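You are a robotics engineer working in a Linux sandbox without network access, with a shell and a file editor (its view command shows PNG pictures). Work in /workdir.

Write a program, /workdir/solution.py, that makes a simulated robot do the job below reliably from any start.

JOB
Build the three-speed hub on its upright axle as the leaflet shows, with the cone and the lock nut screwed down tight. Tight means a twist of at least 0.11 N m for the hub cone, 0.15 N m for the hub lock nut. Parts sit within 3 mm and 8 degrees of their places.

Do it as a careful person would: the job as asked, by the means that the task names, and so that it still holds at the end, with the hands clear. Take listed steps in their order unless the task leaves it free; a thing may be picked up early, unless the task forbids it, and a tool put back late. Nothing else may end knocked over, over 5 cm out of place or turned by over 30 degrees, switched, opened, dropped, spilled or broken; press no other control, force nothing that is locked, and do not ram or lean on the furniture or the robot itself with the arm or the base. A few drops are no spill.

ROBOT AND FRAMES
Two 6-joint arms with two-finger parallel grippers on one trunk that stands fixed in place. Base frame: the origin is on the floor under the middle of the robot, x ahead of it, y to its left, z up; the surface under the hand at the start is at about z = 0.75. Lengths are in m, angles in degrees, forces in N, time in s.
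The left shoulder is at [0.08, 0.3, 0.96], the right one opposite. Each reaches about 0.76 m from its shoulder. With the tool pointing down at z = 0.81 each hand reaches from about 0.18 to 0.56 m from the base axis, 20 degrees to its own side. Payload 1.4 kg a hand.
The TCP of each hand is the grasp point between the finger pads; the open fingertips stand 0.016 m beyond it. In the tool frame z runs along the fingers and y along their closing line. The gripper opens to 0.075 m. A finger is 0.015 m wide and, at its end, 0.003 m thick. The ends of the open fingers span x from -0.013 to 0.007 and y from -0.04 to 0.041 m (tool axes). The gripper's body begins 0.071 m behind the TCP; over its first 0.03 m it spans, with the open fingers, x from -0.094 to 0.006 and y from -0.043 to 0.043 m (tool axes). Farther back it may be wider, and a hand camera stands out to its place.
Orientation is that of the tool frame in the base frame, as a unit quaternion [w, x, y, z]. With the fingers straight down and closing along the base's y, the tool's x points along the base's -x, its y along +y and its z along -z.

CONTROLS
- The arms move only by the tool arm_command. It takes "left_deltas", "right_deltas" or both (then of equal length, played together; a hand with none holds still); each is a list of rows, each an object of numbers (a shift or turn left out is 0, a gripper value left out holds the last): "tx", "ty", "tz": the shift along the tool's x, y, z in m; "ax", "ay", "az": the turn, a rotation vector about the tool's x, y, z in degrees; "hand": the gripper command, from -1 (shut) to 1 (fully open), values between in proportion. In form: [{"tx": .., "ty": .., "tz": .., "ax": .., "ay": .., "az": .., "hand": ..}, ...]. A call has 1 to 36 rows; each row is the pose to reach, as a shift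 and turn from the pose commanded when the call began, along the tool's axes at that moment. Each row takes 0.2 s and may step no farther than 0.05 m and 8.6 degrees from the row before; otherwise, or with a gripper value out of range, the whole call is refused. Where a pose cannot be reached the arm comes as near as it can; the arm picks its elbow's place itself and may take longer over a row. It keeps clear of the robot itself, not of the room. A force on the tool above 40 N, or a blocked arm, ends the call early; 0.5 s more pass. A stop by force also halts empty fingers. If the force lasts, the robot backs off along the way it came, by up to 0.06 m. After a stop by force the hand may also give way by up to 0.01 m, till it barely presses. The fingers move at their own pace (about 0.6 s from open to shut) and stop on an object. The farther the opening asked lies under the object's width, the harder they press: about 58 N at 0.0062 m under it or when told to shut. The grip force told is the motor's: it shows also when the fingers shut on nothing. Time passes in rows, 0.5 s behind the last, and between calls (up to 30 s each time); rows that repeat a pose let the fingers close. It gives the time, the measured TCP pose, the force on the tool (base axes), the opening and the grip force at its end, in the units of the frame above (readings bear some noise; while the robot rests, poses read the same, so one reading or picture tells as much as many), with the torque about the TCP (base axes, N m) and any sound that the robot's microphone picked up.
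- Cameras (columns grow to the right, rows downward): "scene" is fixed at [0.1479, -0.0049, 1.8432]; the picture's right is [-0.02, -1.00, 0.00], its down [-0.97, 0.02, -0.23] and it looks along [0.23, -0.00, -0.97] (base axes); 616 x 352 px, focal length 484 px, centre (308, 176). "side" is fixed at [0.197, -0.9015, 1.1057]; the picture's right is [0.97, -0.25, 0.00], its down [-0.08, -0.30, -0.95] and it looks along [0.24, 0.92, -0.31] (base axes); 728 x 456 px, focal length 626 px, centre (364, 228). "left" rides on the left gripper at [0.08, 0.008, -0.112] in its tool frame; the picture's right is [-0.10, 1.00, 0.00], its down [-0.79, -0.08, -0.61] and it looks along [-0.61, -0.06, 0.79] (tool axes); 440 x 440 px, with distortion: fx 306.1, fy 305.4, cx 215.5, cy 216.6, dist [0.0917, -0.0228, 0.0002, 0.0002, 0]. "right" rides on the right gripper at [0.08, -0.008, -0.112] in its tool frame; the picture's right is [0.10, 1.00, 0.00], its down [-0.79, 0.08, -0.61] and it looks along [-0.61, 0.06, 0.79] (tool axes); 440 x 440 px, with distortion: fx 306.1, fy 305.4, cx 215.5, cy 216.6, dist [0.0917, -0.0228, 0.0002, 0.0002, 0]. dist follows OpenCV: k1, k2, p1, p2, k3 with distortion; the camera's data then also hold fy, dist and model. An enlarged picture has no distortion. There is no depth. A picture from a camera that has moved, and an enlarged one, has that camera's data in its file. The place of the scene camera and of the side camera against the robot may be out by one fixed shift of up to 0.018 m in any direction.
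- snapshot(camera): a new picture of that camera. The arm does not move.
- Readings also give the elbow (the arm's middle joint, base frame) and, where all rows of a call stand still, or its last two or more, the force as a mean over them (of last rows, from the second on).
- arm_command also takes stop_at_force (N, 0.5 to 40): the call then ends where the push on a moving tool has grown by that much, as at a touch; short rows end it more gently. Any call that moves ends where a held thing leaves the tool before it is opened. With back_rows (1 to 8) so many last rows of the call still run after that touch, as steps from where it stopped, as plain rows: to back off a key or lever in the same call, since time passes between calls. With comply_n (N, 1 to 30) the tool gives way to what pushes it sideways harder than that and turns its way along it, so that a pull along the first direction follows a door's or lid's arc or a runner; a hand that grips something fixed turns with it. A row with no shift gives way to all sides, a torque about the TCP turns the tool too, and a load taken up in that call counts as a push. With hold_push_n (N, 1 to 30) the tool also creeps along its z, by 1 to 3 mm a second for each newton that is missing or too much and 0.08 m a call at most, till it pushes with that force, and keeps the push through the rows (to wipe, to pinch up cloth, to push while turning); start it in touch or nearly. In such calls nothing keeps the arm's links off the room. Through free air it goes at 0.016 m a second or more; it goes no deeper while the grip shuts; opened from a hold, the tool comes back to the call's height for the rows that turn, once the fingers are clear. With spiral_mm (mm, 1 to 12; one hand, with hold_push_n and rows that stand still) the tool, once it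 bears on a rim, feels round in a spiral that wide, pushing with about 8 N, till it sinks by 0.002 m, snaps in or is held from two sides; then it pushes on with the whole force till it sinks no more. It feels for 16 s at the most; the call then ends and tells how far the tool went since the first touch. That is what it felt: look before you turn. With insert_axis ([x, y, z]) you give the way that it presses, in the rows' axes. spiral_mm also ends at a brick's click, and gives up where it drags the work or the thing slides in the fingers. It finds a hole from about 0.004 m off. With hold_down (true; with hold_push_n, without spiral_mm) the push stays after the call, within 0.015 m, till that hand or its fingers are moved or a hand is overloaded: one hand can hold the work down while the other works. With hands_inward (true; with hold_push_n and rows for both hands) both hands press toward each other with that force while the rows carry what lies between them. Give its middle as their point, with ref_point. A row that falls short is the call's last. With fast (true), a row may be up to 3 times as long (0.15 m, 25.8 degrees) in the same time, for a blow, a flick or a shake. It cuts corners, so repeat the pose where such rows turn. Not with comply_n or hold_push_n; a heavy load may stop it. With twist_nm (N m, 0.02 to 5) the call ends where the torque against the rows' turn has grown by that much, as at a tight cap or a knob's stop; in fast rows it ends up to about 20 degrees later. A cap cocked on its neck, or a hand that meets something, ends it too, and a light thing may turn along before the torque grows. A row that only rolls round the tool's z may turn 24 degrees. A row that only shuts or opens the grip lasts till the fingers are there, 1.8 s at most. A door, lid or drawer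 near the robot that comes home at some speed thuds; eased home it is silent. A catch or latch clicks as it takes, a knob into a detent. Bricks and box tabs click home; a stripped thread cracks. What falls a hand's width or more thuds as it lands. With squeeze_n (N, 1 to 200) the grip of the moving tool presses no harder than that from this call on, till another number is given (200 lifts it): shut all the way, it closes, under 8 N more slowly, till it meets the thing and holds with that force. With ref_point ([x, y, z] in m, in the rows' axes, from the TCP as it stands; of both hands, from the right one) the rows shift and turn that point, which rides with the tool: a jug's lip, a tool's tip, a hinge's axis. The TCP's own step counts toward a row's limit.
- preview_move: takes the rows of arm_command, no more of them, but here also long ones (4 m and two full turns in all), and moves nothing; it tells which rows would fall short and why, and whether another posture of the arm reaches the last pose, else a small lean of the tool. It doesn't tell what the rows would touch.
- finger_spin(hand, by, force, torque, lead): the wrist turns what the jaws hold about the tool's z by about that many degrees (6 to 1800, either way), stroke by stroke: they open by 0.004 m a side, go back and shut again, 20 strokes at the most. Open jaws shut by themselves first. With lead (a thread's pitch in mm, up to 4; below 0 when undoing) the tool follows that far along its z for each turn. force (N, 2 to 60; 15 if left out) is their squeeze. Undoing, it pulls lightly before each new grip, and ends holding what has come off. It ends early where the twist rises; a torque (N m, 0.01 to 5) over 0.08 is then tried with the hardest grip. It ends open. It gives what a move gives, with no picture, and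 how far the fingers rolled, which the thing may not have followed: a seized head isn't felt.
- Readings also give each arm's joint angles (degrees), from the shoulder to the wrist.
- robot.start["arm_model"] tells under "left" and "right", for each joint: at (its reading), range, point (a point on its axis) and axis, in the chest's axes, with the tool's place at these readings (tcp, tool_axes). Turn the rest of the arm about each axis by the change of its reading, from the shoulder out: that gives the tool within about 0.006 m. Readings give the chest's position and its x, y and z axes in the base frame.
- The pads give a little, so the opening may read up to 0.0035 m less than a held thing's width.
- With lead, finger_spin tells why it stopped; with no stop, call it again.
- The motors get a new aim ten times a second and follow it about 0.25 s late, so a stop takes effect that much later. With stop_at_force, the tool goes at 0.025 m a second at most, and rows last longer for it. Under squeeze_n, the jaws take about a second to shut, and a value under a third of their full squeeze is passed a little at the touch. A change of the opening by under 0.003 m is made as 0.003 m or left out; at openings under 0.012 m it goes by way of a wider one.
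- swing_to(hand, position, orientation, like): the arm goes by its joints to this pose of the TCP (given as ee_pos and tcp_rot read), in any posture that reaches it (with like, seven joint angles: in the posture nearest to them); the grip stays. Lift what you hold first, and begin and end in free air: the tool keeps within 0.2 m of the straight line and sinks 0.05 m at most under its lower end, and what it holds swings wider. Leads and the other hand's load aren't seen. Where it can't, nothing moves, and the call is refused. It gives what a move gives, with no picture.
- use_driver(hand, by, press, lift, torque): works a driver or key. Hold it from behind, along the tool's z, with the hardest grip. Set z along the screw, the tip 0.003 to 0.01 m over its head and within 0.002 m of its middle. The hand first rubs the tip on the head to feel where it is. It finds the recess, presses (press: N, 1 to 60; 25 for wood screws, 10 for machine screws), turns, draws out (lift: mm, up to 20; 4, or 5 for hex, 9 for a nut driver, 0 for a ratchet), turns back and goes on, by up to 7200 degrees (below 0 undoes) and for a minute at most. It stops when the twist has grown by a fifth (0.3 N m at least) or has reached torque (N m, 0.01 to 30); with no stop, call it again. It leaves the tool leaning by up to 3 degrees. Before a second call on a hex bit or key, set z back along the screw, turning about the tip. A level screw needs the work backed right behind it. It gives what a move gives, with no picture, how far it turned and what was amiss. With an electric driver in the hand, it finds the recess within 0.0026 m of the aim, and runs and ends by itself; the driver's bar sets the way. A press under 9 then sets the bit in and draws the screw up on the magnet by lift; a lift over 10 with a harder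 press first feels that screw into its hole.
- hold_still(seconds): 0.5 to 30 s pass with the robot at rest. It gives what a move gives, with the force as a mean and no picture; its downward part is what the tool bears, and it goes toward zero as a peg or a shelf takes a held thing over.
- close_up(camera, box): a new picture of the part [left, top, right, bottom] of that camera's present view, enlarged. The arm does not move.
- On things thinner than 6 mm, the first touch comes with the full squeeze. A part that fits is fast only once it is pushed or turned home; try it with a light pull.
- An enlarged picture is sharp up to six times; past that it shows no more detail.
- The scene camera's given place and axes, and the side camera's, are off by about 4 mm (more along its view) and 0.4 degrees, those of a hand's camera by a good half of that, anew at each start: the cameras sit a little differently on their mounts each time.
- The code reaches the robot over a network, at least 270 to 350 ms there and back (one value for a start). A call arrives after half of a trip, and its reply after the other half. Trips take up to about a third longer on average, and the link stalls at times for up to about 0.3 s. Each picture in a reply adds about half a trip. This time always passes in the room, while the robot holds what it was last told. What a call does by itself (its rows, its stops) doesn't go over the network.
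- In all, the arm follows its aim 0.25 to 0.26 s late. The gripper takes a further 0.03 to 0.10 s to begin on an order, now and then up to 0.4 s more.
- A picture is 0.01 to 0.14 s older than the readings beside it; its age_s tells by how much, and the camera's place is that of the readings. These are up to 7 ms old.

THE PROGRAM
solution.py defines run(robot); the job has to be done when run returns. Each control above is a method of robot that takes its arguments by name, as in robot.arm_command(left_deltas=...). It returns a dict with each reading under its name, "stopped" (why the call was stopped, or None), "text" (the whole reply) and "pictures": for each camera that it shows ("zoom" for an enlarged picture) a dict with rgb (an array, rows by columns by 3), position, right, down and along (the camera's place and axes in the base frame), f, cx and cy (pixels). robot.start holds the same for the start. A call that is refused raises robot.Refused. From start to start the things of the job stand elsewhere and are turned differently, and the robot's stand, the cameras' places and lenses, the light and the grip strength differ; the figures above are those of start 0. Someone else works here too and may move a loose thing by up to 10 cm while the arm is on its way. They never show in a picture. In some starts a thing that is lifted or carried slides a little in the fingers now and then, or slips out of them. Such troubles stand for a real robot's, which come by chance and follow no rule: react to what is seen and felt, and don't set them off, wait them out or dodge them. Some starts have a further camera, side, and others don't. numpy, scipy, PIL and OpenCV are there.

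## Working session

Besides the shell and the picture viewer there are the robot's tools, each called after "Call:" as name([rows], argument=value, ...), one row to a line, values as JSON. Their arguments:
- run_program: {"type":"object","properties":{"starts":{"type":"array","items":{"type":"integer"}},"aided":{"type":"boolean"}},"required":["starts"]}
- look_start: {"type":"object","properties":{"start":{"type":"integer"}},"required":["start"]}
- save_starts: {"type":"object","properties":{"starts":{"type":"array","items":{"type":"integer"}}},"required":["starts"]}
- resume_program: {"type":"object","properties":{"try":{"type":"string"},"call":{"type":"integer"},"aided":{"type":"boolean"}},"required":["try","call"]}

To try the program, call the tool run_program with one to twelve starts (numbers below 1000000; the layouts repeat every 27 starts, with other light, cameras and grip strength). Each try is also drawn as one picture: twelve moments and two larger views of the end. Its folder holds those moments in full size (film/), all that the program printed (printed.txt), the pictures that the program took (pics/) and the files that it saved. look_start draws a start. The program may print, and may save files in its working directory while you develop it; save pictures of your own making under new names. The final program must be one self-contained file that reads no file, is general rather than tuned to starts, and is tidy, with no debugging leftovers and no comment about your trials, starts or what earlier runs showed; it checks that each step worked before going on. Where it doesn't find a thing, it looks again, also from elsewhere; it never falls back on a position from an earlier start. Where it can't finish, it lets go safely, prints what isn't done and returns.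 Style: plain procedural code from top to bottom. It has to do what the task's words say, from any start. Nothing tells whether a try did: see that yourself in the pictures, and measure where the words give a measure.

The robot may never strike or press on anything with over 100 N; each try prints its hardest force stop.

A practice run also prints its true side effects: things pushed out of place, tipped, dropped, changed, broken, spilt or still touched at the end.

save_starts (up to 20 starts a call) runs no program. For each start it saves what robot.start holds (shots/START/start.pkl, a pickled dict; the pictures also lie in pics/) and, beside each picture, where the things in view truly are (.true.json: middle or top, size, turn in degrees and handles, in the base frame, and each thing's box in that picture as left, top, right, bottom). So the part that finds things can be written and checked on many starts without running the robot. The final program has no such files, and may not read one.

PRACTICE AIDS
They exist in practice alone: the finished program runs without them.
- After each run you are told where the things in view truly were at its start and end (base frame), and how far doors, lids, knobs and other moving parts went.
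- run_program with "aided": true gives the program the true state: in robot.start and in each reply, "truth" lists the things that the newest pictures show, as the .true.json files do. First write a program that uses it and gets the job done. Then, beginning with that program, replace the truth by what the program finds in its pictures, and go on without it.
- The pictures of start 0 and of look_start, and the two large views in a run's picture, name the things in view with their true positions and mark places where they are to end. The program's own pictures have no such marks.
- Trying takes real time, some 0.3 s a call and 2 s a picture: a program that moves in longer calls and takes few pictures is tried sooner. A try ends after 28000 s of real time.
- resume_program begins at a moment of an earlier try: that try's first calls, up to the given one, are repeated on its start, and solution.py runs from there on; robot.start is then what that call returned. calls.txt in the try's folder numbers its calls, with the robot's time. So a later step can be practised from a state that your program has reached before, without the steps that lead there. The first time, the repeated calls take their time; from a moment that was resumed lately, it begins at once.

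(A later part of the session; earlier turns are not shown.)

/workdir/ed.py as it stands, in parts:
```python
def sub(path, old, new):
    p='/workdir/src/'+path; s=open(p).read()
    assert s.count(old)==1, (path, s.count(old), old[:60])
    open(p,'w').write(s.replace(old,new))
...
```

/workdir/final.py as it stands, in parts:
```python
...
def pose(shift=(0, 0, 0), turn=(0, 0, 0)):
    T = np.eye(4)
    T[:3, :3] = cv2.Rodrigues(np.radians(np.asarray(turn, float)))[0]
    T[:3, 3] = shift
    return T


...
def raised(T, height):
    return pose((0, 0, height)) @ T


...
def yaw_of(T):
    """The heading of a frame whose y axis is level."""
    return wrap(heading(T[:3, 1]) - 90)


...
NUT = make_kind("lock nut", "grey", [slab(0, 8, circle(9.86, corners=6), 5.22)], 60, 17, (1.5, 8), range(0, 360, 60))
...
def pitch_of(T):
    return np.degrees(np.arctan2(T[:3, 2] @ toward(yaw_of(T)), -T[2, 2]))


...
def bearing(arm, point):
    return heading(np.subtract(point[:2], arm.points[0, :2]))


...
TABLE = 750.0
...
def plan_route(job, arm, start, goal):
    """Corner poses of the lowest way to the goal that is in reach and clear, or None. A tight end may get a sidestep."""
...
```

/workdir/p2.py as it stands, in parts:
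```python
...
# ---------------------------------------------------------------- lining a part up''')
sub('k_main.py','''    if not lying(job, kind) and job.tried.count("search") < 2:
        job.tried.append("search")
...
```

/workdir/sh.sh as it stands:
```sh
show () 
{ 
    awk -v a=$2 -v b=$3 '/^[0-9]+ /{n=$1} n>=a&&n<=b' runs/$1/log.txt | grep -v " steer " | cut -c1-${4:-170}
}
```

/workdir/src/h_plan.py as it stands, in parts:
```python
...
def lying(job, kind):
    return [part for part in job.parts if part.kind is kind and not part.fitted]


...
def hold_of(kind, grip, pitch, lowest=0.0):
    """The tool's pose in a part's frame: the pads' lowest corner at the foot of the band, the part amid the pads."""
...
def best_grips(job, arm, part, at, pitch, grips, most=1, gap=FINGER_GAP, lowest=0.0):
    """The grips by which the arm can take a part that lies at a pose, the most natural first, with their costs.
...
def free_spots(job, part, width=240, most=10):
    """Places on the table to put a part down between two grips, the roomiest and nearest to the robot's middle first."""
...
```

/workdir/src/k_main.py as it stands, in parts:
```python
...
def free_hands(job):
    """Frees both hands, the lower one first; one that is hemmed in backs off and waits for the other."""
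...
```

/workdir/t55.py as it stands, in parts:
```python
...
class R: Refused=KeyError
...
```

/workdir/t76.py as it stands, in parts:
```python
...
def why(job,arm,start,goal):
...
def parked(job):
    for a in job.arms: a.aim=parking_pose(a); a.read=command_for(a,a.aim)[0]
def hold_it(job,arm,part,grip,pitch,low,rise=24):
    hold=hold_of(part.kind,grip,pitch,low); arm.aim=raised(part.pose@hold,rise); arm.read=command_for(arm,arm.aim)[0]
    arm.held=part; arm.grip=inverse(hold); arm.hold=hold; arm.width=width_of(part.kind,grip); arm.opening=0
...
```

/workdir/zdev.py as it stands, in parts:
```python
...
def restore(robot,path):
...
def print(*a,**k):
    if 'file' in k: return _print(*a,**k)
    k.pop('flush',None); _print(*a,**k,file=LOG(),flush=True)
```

View /workdir/runs/052_start437/film.png

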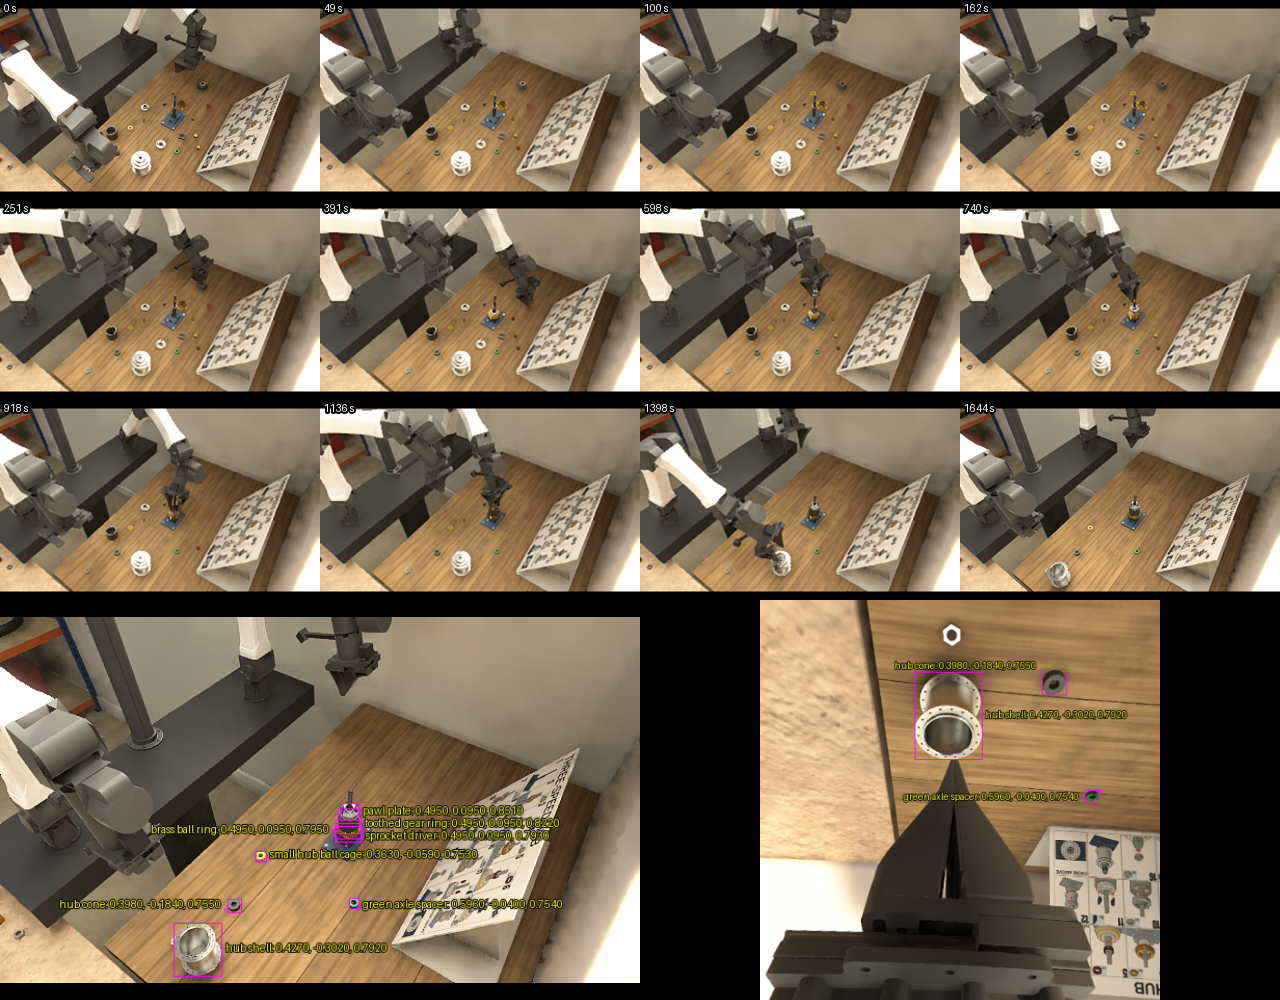

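```bash
cd /workdir && . ./sh.sh; show 052_start436 290 340 150 | grep -v measure | tail -32; echo; show 052_start438 285 331 150 | grep -v measure | tail -30; grep -c "ring does not sit" runs/04[0-5]_start*/log.txt | grep -v ":0"
```

```text
 if best_grips(job, arm, part, at, pitch_of(hold), [round(yaw_of(hold)) % 360]):
 ~~~~~~~~~~^^^^^^^^^^^^^^^^^^^^^^^^^^^^^^^^^^^^^^^^^^^^^^^^^^^^^^^^^^^^^^^^^
 File "solution.py", line 1429, in best_grips
 solids = gripper_solids(width_of(part.kind, grip) + 2 * gap) + (WRIST_MOTOR,) * (pitch < 0)
 ~~~~~~~~~~~~~~~^~~~~~~~~~~~~
TypeError: can't multiply sequence by non-int of type 'numpy.bool'

Trouble: can't multiply sequence by non-int of type 'numpy.bool'.
Traceback (most recent call last):
  File "solution.py", line 2604, in run
    del ORDER[LAST:]; final_run(robot)
                      ~~~~~~~~~^^^^^^^
  File "solution.py", line 2497, in run
    clear_hands(job)
    ~~~~~~~~~~~^^^^^
  File "solution.py", line 2473, in clear_hands
    return free_hands(job)
  File "solution.py", line 2407, in free_hands
    free_hand(job, arm)
    ~~~~~~~~~^^^^^^^^^^
  File "solution.py", line 2392, in free_hand
    set_aside(job, arm)
    ~~~~~~~~~^^^^^^^^^^
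  File "solution.py", line 2372, in set_aside
    if best_grips(job, arm, part, at, pitch_of(hold), [round(yaw_of(hold)) % 360]):
       ~~~~~~~~~~^^^^^^^^^^^^^^^^^^^^^^^^^^^^^^^^^^^^^^^^^^^^^^^^^^^^^^^^^^^^^^^^^
  File "solution.py", line 1429, in best_grips
    solids = gripper_solids(width_of(part.kind, grip) + 2 * gap) + (WRIST_MOTOR,) * (pitch < 0)
                                                                   ~~~~~~~~~~~~~~~^~~~~~~~~~~~~
TypeError: can't multiply sequence by non-int of type 'numpy.bool'

calls 340 wall 622 in calls 427 cpu 69

 File "solution.py", line 1429, in best_grips
 solids = gripper_solids(width_of(part.kind, grip) + 2 * gap) + (WRIST_MOTOR,) * (pitch < 0)
 ~~~~~~~~~~~~~~~^~~~~~~~~~~~~
TypeError: can't multiply sequence by non-int of type 'numpy.bool'

Trouble: can't multiply sequence by non-int of type 'numpy.bool'.
Traceback (most recent call last):
  File "solution.py", line 2604, in run
    del ORDER[LAST:]; final_run(robot)
                      ~~~~~~~~~^^^^^^^
  File "solution.py", line 2497, in run
    clear_hands(job)
    ~~~~~~~~~~~^^^^^
  File "solution.py", line 2473, in clear_hands
    return free_hands(job)
  File "solution.py", line 2407, in free_hands
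    free_hand(job, arm)
    ~~~~~~~~~^^^^^^^^^^
  File "solution.py", line 2392, in free_hand
    set_aside(job, arm)
    ~~~~~~~~~^^^^^^^^^^
  File "solution.py", line 2372, in set_aside
    if best_grips(job, arm, part, at, pitch_of(hold), [round(yaw_of(hold)) % 360]):
       ~~~~~~~~~~^^^^^^^^^^^^^^^^^^^^^^^^^^^^^^^^^^^^^^^^^^^^^^^^^^^^^^^^^^^^^^^^^
  File "solution.py", line 1429, in best_grips
    solids = gripper_solids(width_of(part.kind, grip) + 2 * gap) + (WRIST_MOTOR,) * (pitch < 0)
                                                                   ~~~~~~~~~~~~~~~^~~~~~~~~~~~~
TypeError: can't multiply sequence by non-int of type 'numpy.bool'

calls 331 wall 626 in calls 423 cpu 71
runs/040_start141/log.txt:1
runs/040_start157/log.txt:1
runs/042_start304/log.txt:1
runs/042_start305/log.txt:1
runs/044_start312/log.txt:3
runs/044_start314/log.txt:1
runs/044_start318/log.txt:1
runs/045_start346/log.txt:1
runs/045_start376/log.txt:1
runs/045_start417/log.txt:1
runs/045_start420/log.txt:1
```

```bash
cd /workdir && cat t76.py; . ./sh.sh; show 052_start450 110 125 150; grep -h -A12 RESCUE runs/045_start342/log.txt runs/044_start*/log.txt 2>/dev/null | grep "RESCUE\|Trouble" | head
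```

```text
exec(open('t55.py').read().split("def dataset")[0])
def note(*a): pass
def meets_body(*a): return False
def why(job,arm,start,goal):
    solids, points = riding_solids(arm), obstacles(job, arm)
    ends = [(T, clearance(job, T, solids, points)) for T in (start, goal)]; print('ends',[round(g,1) for _,g in ends])
    lowest = min(start[2, 3], goal[2, 3]); margin,widening=(6, (0.12, 0.12, 0.004))
    for within in (1000,330):
        for height in [lowest] + [z for z in (830, 870, 910, 950, 990, 1030) if z > lowest + 5]:
            corners = [start, lifted(arm, start, height, within), lifted(arm, goal, height, within), goal]; joints=None; out='ok'
            for leg,T in ((k,T) for k,(A, B) in enumerate(zip(corners, corners[1:])) for T in between(arm, A, B, 10, 4)):
                needed = min([margin] + [gap - 1.5 + np.linalg.norm((T - end)[:3, 3] * widening) for end, gap in ends])
                _, joints, spare = command_for(arm, T, joints); c=clearance(job, T, solids, points)
                if spare < 0.5 or c < needed:
                    L=apply(inverse(T),points); D=np.array([distance_to(s,L) for s in solids]); i,j=np.unravel_index(D.argmin(),D.shape)
                    out='leg %d at %s spare %.1f gap %.1f need %.1f solid %d pt %s'%(leg,T[:3,3].round(),spare,c,needed,i,points[j].round()); break
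            print(' ',within,round(height),out)
def parked(job):
    for a in job.arms: a.aim=parking_pose(a); a.read=command_for(a,a.aim)[0]
def hold_it(job,arm,part,grip,pitch,low,rise=24):
    hold=hold_of(part.kind,grip,pitch,low); arm.aim=raised(part.pose@hold,rise); arm.read=command_for(arm,arm.aim)[0]
    arm.held=part; arm.grip=inverse(hold); arm.hold=hold; arm.width=width_of(part.kind,grip); arm.opening=0
if __name__=='__main__':
    job=restore(R(),'runs/040_start153/cp_0.pkl'); job.tried=[]; parked(job); arm=job.arms[1]
    nut=lying(job,NUT)[0]; arm.width=arm.opening=22
    for gap,low in ((4,0),(2.5,0),(1.5,0),(4,5.4),(2.5,5.4),(1.5,5.4)):
        print('  ',gap,low,[(k.arm.side[0],k.pitch,k.grip,round(k.cost,1)) for k in picks(job,nut,gap,low)])
    why(job,arm,arm.aim,raised(nut.pose@hold_of(NUT,300,10,5.4),18.5))
    nut.pose=pose((3.1,-7.3,0))@nut.pose; hold_it(job,arm,nut,60,-10,5.4)
    sp=free_spots(job,nut)[0]; at=pose((*sp,TABLE),(0,0,bearing(arm,sp)-yaw_of(arm.hold))); print(sp)
    why(job,arm,arm.aim,raised(at,25)@arm.hold)
110 161 identify brass ball ring 0.73 | planet gear 0.14 |
110 161 FOUND brass ball ring [446.54 425.76] -0.0 0.73
110 161 identify 
111 161 identify lock nut 0.58 | hub cone 0.15 |
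111 161 FOUND lock nut [532.63 101.14] 73.78 0.58
111 161 identify 
111 161 MISSING [] 18 STAND [488.57 108.72]
CHECKPOINT 0 call 111 t 160.6
111 161 RESCUE lock nut left 10 240 4.0 5.4
Trouble: the left arm has no clear way.
114 174 RESCUE lock nut left 10 240 4.0 5.4
Trouble: the left arm has no clear way.
115 178 RESCUE lock nut left -10 0 2.5 5.4
118 188 look left lock nut 0.88 [1.33 -6.21 1.31 0.16 -0.3 -0.4]
121 192 look left lock nut 0.88 [0.95 -0.07 -0.08 0.21 -0.12 0.25]
122 194 width 16.5 13.2
124 196 hand left lock nut 0.87 [-0.24 -1.12 0.07 0.17 -0.43 0.02]
125 198 Error Traceback (most recent call last):
 File "solution.py", line 2491, in run
 while steps and build(job, steps[0]):
 ~~~~~^^^^^^^^^^^^^^^
 File "solution.py", line 2445, in build
 fetch(job, kind)
 ~~~~~^^^^^^^^^^^
 File "solution.py", line 2279, in fetch
 if rescue(job):
 ~~~~~~^^^^^
 File "solution.py", line 2263, in rescue
 set_aside(job, pick.arm)
 ~~~~~~~~~^^^^^^^^^^^^^^^
 File "solution.py", line 2372, in set_aside
 if best_grips(job, arm, part, at, pitch_of(hold), [round(yaw_of(hold)) % 360]):
 ~~~~~~~~~~^^^^^^^^^^^^^^^^^^^^^^^^^^^^^^^^^^^^^^^^^^^^^^^^^^^^^^^^^^^^^^^^^
 File "solution.py", line 1429, in best_grips
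 solids = gripper_solids(width_of(part.kind, grip) + 2 * gap) + (WRIST_MOTOR,) * (pitch < 0)
 ~~~~~~~~~~~~~~~^~~~~~~~~~~~~
TypeError: can't multiply sequence by non-int of type 'numpy.bool'

Trouble: can't multiply sequence by non-int of type 'numpy.bool'.
Traceback (most recent call last):
  File "solution.py", line 2604, in run
    del ORDER[LAST:]; final_run(robot)
                      ~~~~~~~~~^^^^^^^
  File "solution.py", line 2497, in run
    clear_hands(job)
    ~~~~~~~~~~~^^^^^
  File "solution.py", line 2473, in clear_hands
    return free_hands(job)
  File "solution.py", line 2407, in free_hands
    free_hand(job, arm)
    ~~~~~~~~~^^^^^^^^^^
  File "solution.py", line 2392, in free_hand
    set_aside(job, arm)
    ~~~~~~~~~^^^^^^^^^^
  File "solution.py", line 2372, in set_aside
    if best_grips(job, arm, part, at, pitch_of(hold), [round(yaw_of(hold)) % 360]):
       ~~~~~~~~~~^^^^^^^^^^^^^^^^^^^^^^^^^^^^^^^^^^^^^^^^^^^^^^^^^^^^^^^^^^^^^^^^^
  File "solution.py", line 1429, in best_grips
    solids = gripper_solids(width_of(part.kind, grip) + 2 * gap) + (WRIST_MOTOR,) * (pitch < 0)
                                                                   ~~~~~~~~~~~~~~~^~~~~~~~~~~~~
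TypeError: can't multiply sequence by non-int of type 'numpy.bool'

calls 125 wall 310 in calls 126 cpu 51
117 180 RESCUE lock nut left 10 240 2.5 5.4
Trouble: the left arm has no clear way.
120 190 RESCUE lock nut left -10 0 2.5 5.4
```

```bash
cd /workdir && for s in 436 438; do grep -E "^[0-9]+ [0-9]+ |^Trouble" runs/052_start$s/log.txt | grep -v " steer \| measure " | tail -22 | cut -c1-190; echo; done; ls runs/052_start436/n03[23]* runs/052_start438/n03[123]* | tr '\n' ' '
```

```text
260 382 line up [-0.56 -0.63 0.17 0.23 0.23 0.]
266 393 line up [0.41 0.47 0.37 0.25 0.35 0.]
272 403 line up [-0.25 0.12 -0.27 0.25 0.38 0.]
277 410 lower 49.4 [-0.1 1.5 53.9 2.6] [0.2 -0.5 53.8 2.8] [0.1 -0.6 53.6 6.6] [0.7 -0.9 52. 4.6] [0.8 -0.5 47.9 2.]
278 410 hand left brass ball ring 0.52 [-0.28 0.03 0.65 2.44 10.37 0.]
280 413 hand left brass ball ring 0.48 [1.23 -0.62 -0.29 0.36 0.04 0.]
282 413 line up [1.86 0.36 -0.47 -2.86 -9.75 -0.19]
288 425 line up [1. 0.2 0.52 0.21 0.4 -0.]
294 436 line up [-0.79 -1.2 0.56 0.24 -0.04 0.]
300 447 line up [0.46 -0.53 0.6 0.17 -0.18 -0.]
304 453 lower 49.4 [-0.2 -1.4 54.3 0.4] [1.6 -0.9 54.5 1.6] [1.5 -2. 54.5 4.3] [1.9 -1.1 54.6 2.7]
306 454 hand left brass ball ring 0.49 [-0.23 0.93 0.17 -0.05 0.12 -0.]
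308 454 line up [2.29 0.18 1.93 0.34 -0.11 0.]
314 466 line up [0.73 -0.55 0.18 0.1 -0.56 -0.]
320 476 line up [0.32 -0.71 0.53 0.18 -0.27 -0.]
326 487 line up [-1.26 0.1 0.28 0.18 -0.27 -0.]
332 498 line up [0.58 0.26 0.51 0.3 -0.27 -0.]
337 505 lower 49.4 [-0.2 -0.5 54.4 0.1] [1.1 -1.2 54.3 2.2] [1.1 -0.8 54.4 2.] [1.2 -1.6 53.3 4.6] [1.5 -1.3 53.5 2.9]
339 507 hand left brass ball ring 0.41 [-0.29 -1.93 1.55 0.37 1.3 0.]
Trouble: the brass ball ring does not sit right in the fingers.
340 512 Error Traceback (most recent call last):
Trouble: can't multiply sequence by non-int of type 'numpy.bool'.

257 384 line up [0.85 -0.92 -2.3 0.23 0.48 0.]
263 395 line up [-0.79 0.44 0.47 0.15 0.32 0.]
269 406 line up [0.67 -0.41 0.93 -0.02 0.1 -0.]
273 412 line up [-0.21 -1.01 -0.4 0. 0.13 -0.]
277 419 line up [-0.27 0.65 0.61 0.14 0.22 0.]
281 425 lower 49.4 [0.5 -0.5 54.5 1.] [0.5 -0.5 53.6 0.2] [0.8 -0.3 53.3 2.3] [0.5 -0.7 53. 4.8]
283 426 hand left brass ball ring 0.53 [-1.27 0.71 0.26 0.24 0.95 0.]
285 426 line up [1.17 -1.14 3.59 -0.41 -1. 0.]
290 436 line up [-0.12 0.71 -0.49 0.24 0.44 0.]
296 448 line up [-1.02 0.2 0.3 0.17 0.47 0.]
301 456 line up [-0.03 -0.13 0.54 0.15 0.41 0.]
306 463 lower 49.4 [0.3 0.2 55.5 0.1] [0.3 -1. 53.2 2.2] [1.1 -1. 53.1 1.1] [1.4 -0.9 52.7 3.] [2.4 -1. 51.8 4.3]
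308 465 hand left brass ball ring 0.61 [-0.86 0.29 -0.08 1.23 6.03 0.]
310 465 line up [1.56 -0.42 2.68 -1.03 -5.5 0.01]
316 477 line up [-0.13 -0.79 -0.23 -0.06 -0.13 0.]
319 481 line up [0.03 -0.6 0.54 0.11 -0.26 -0.]
322 485 line up [-0.44 0.56 0.02 0.14 -0.01 0.]
328 493 lower 49.4 [0. -0.3 55. 0.6] [0.3 -1.1 53.6 -1.5] [0.7 -0.4 53. 0.9] [1. -0.7 52.7 2.7] [1.4 -1.4 51.7 3.2] [2.5 0.1 51. 3.8]
330 495 hand left brass ball ring 0.45 [-1.32 0.58 1.19 0.66 4.96 0.]
Trouble: the brass ball ring does not sit right in the fingers.
331 500 Error Traceback (most recent call last):
Trouble: can't multiply sequence by non-int of type 'numpy.bool'.

runs/052_start436/n0320_measure.jpg runs/052_start436/n0326_measure.jpg runs/052_start436/n0332_measure.jpg runs/052_start436/n0339_hand.jpg runs/052_start438/n0310_measure.jpg runs/052_start438/n0316_measure.jpg runs/052_start438/n0319_measure.jpg runs/052_start438/n0322_measure.jpg runs/052_start438/n0330_hand.jpg 
```

```bash
cd /workdir && python3 - <<'EOF'
from ed import *
sub('k_main.py',"""            return free_hands(job)
        except Trouble as trouble:""","""            return free_hands(job)
        except Exception as trouble:""")
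EOF
cat > t87.py <<'EOF'
exec(open('t76.py').read().split("if __name__")[0])
job=restore(R(),'runs/052_start450/cp_0.pkl'); job.tried=[]; parked(job); arm=job.arms[1]
nut=lying(job,NUT)[0]; arm.width=arm.opening=25
why(job,arm,arm.aim,raised(nut.pose@hold_of(NUT,240,10,5.4),18.5))
hold_it(job,arm,nut,0,-10,5.4)
for spot in free_spots(job,nut)[:3]:
    at = pose((*spot, TABLE), (0, 0, bearing(arm, spot) - yaw_of(arm.hold)))
    print(spot,best_grips(job, arm, nut, at, pitch_of(arm.hold), [round(yaw_of(arm.hold)) % 360]), plan_route(job, arm, arm.aim, raised(at, 25) @ arm.hold) is not None)
EOF
./mk.sh zdev.py x8.py; python3 t87.py; python3 fin.py
```

```text
ends [np.float64(66.4), np.float64(3.2)]
  1000 790 leg 1 at [487. 173. 841.] spare 37.5 gap 2.7 need 6.0 solid 8 pt [491. 113. 910.]
  1000 830 leg 1 at [499. 156. 860.] spare 29.9 gap 5.4 need 6.0 solid 5 pt [491. 113. 910.]
  1000 870 leg 1 at [504. 139. 883.] spare 21.8 gap 2.8 need 6.0 solid 5 pt [491. 113. 910.]
  1000 910 leg 1 at [504. 128. 915.] spare 12.0 gap 2.3 need 6.0 solid 4 pt [491. 113. 910.]
  1000 950 leg 2 at [490. 120. 931.] spare 9.7 gap 4.6 need 6.0 solid 4 pt [485. 110. 911.]
  1000 990 leg 2 at [478. 125. 917.] spare 17.2 gap 5.2 need 6.0 solid 4 pt [485. 107. 911.]
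  1000 1030 leg 2 at [473. 127. 889.] spare 24.6 gap 5.9 need 6.0 solid 4 pt [485. 106. 910.]
  330 790 leg 2 at [365. 173. 790.] spare 58.4 gap 2.1 need 6.0 solid 0 pt [387. 168. 792.]
  330 830 leg 2 at [390. 162. 822.] spare 50.3 gap 5.8 need 6.0 solid 2 pt [485. 112. 905.]
  330 870 leg 2 at [422. 149. 839.] spare 43.0 gap -0.8 need 6.0 solid 2 pt [487. 112. 911.]
  330 910 leg 2 at [439. 141. 852.] spare 38.0 gap 0.9 need 6.0 solid 2 pt [487. 112. 911.]
  330 950 leg 2 at [454. 136. 860.] spare 34.2 gap 1.7 need 6.0 solid 2 pt [491. 113. 910.]
  330 990 leg 2 at [462. 132. 868.] spare 31.1 gap 4.8 need 6.0 solid 1 pt [491. 113. 910.]
  330 1030 leg 2 at [474. 127. 867.] spare 29.0 gap 5.6 need 6.0 solid 4 pt [485. 106. 887.]
[360.     8.72] [(np.float64(1.1700130997781757), 0)] True
[340.   -51.28] [] False
[320.    48.72] [(np.float64(0.0), 0)] True
2462 lines; longest 130 False
```

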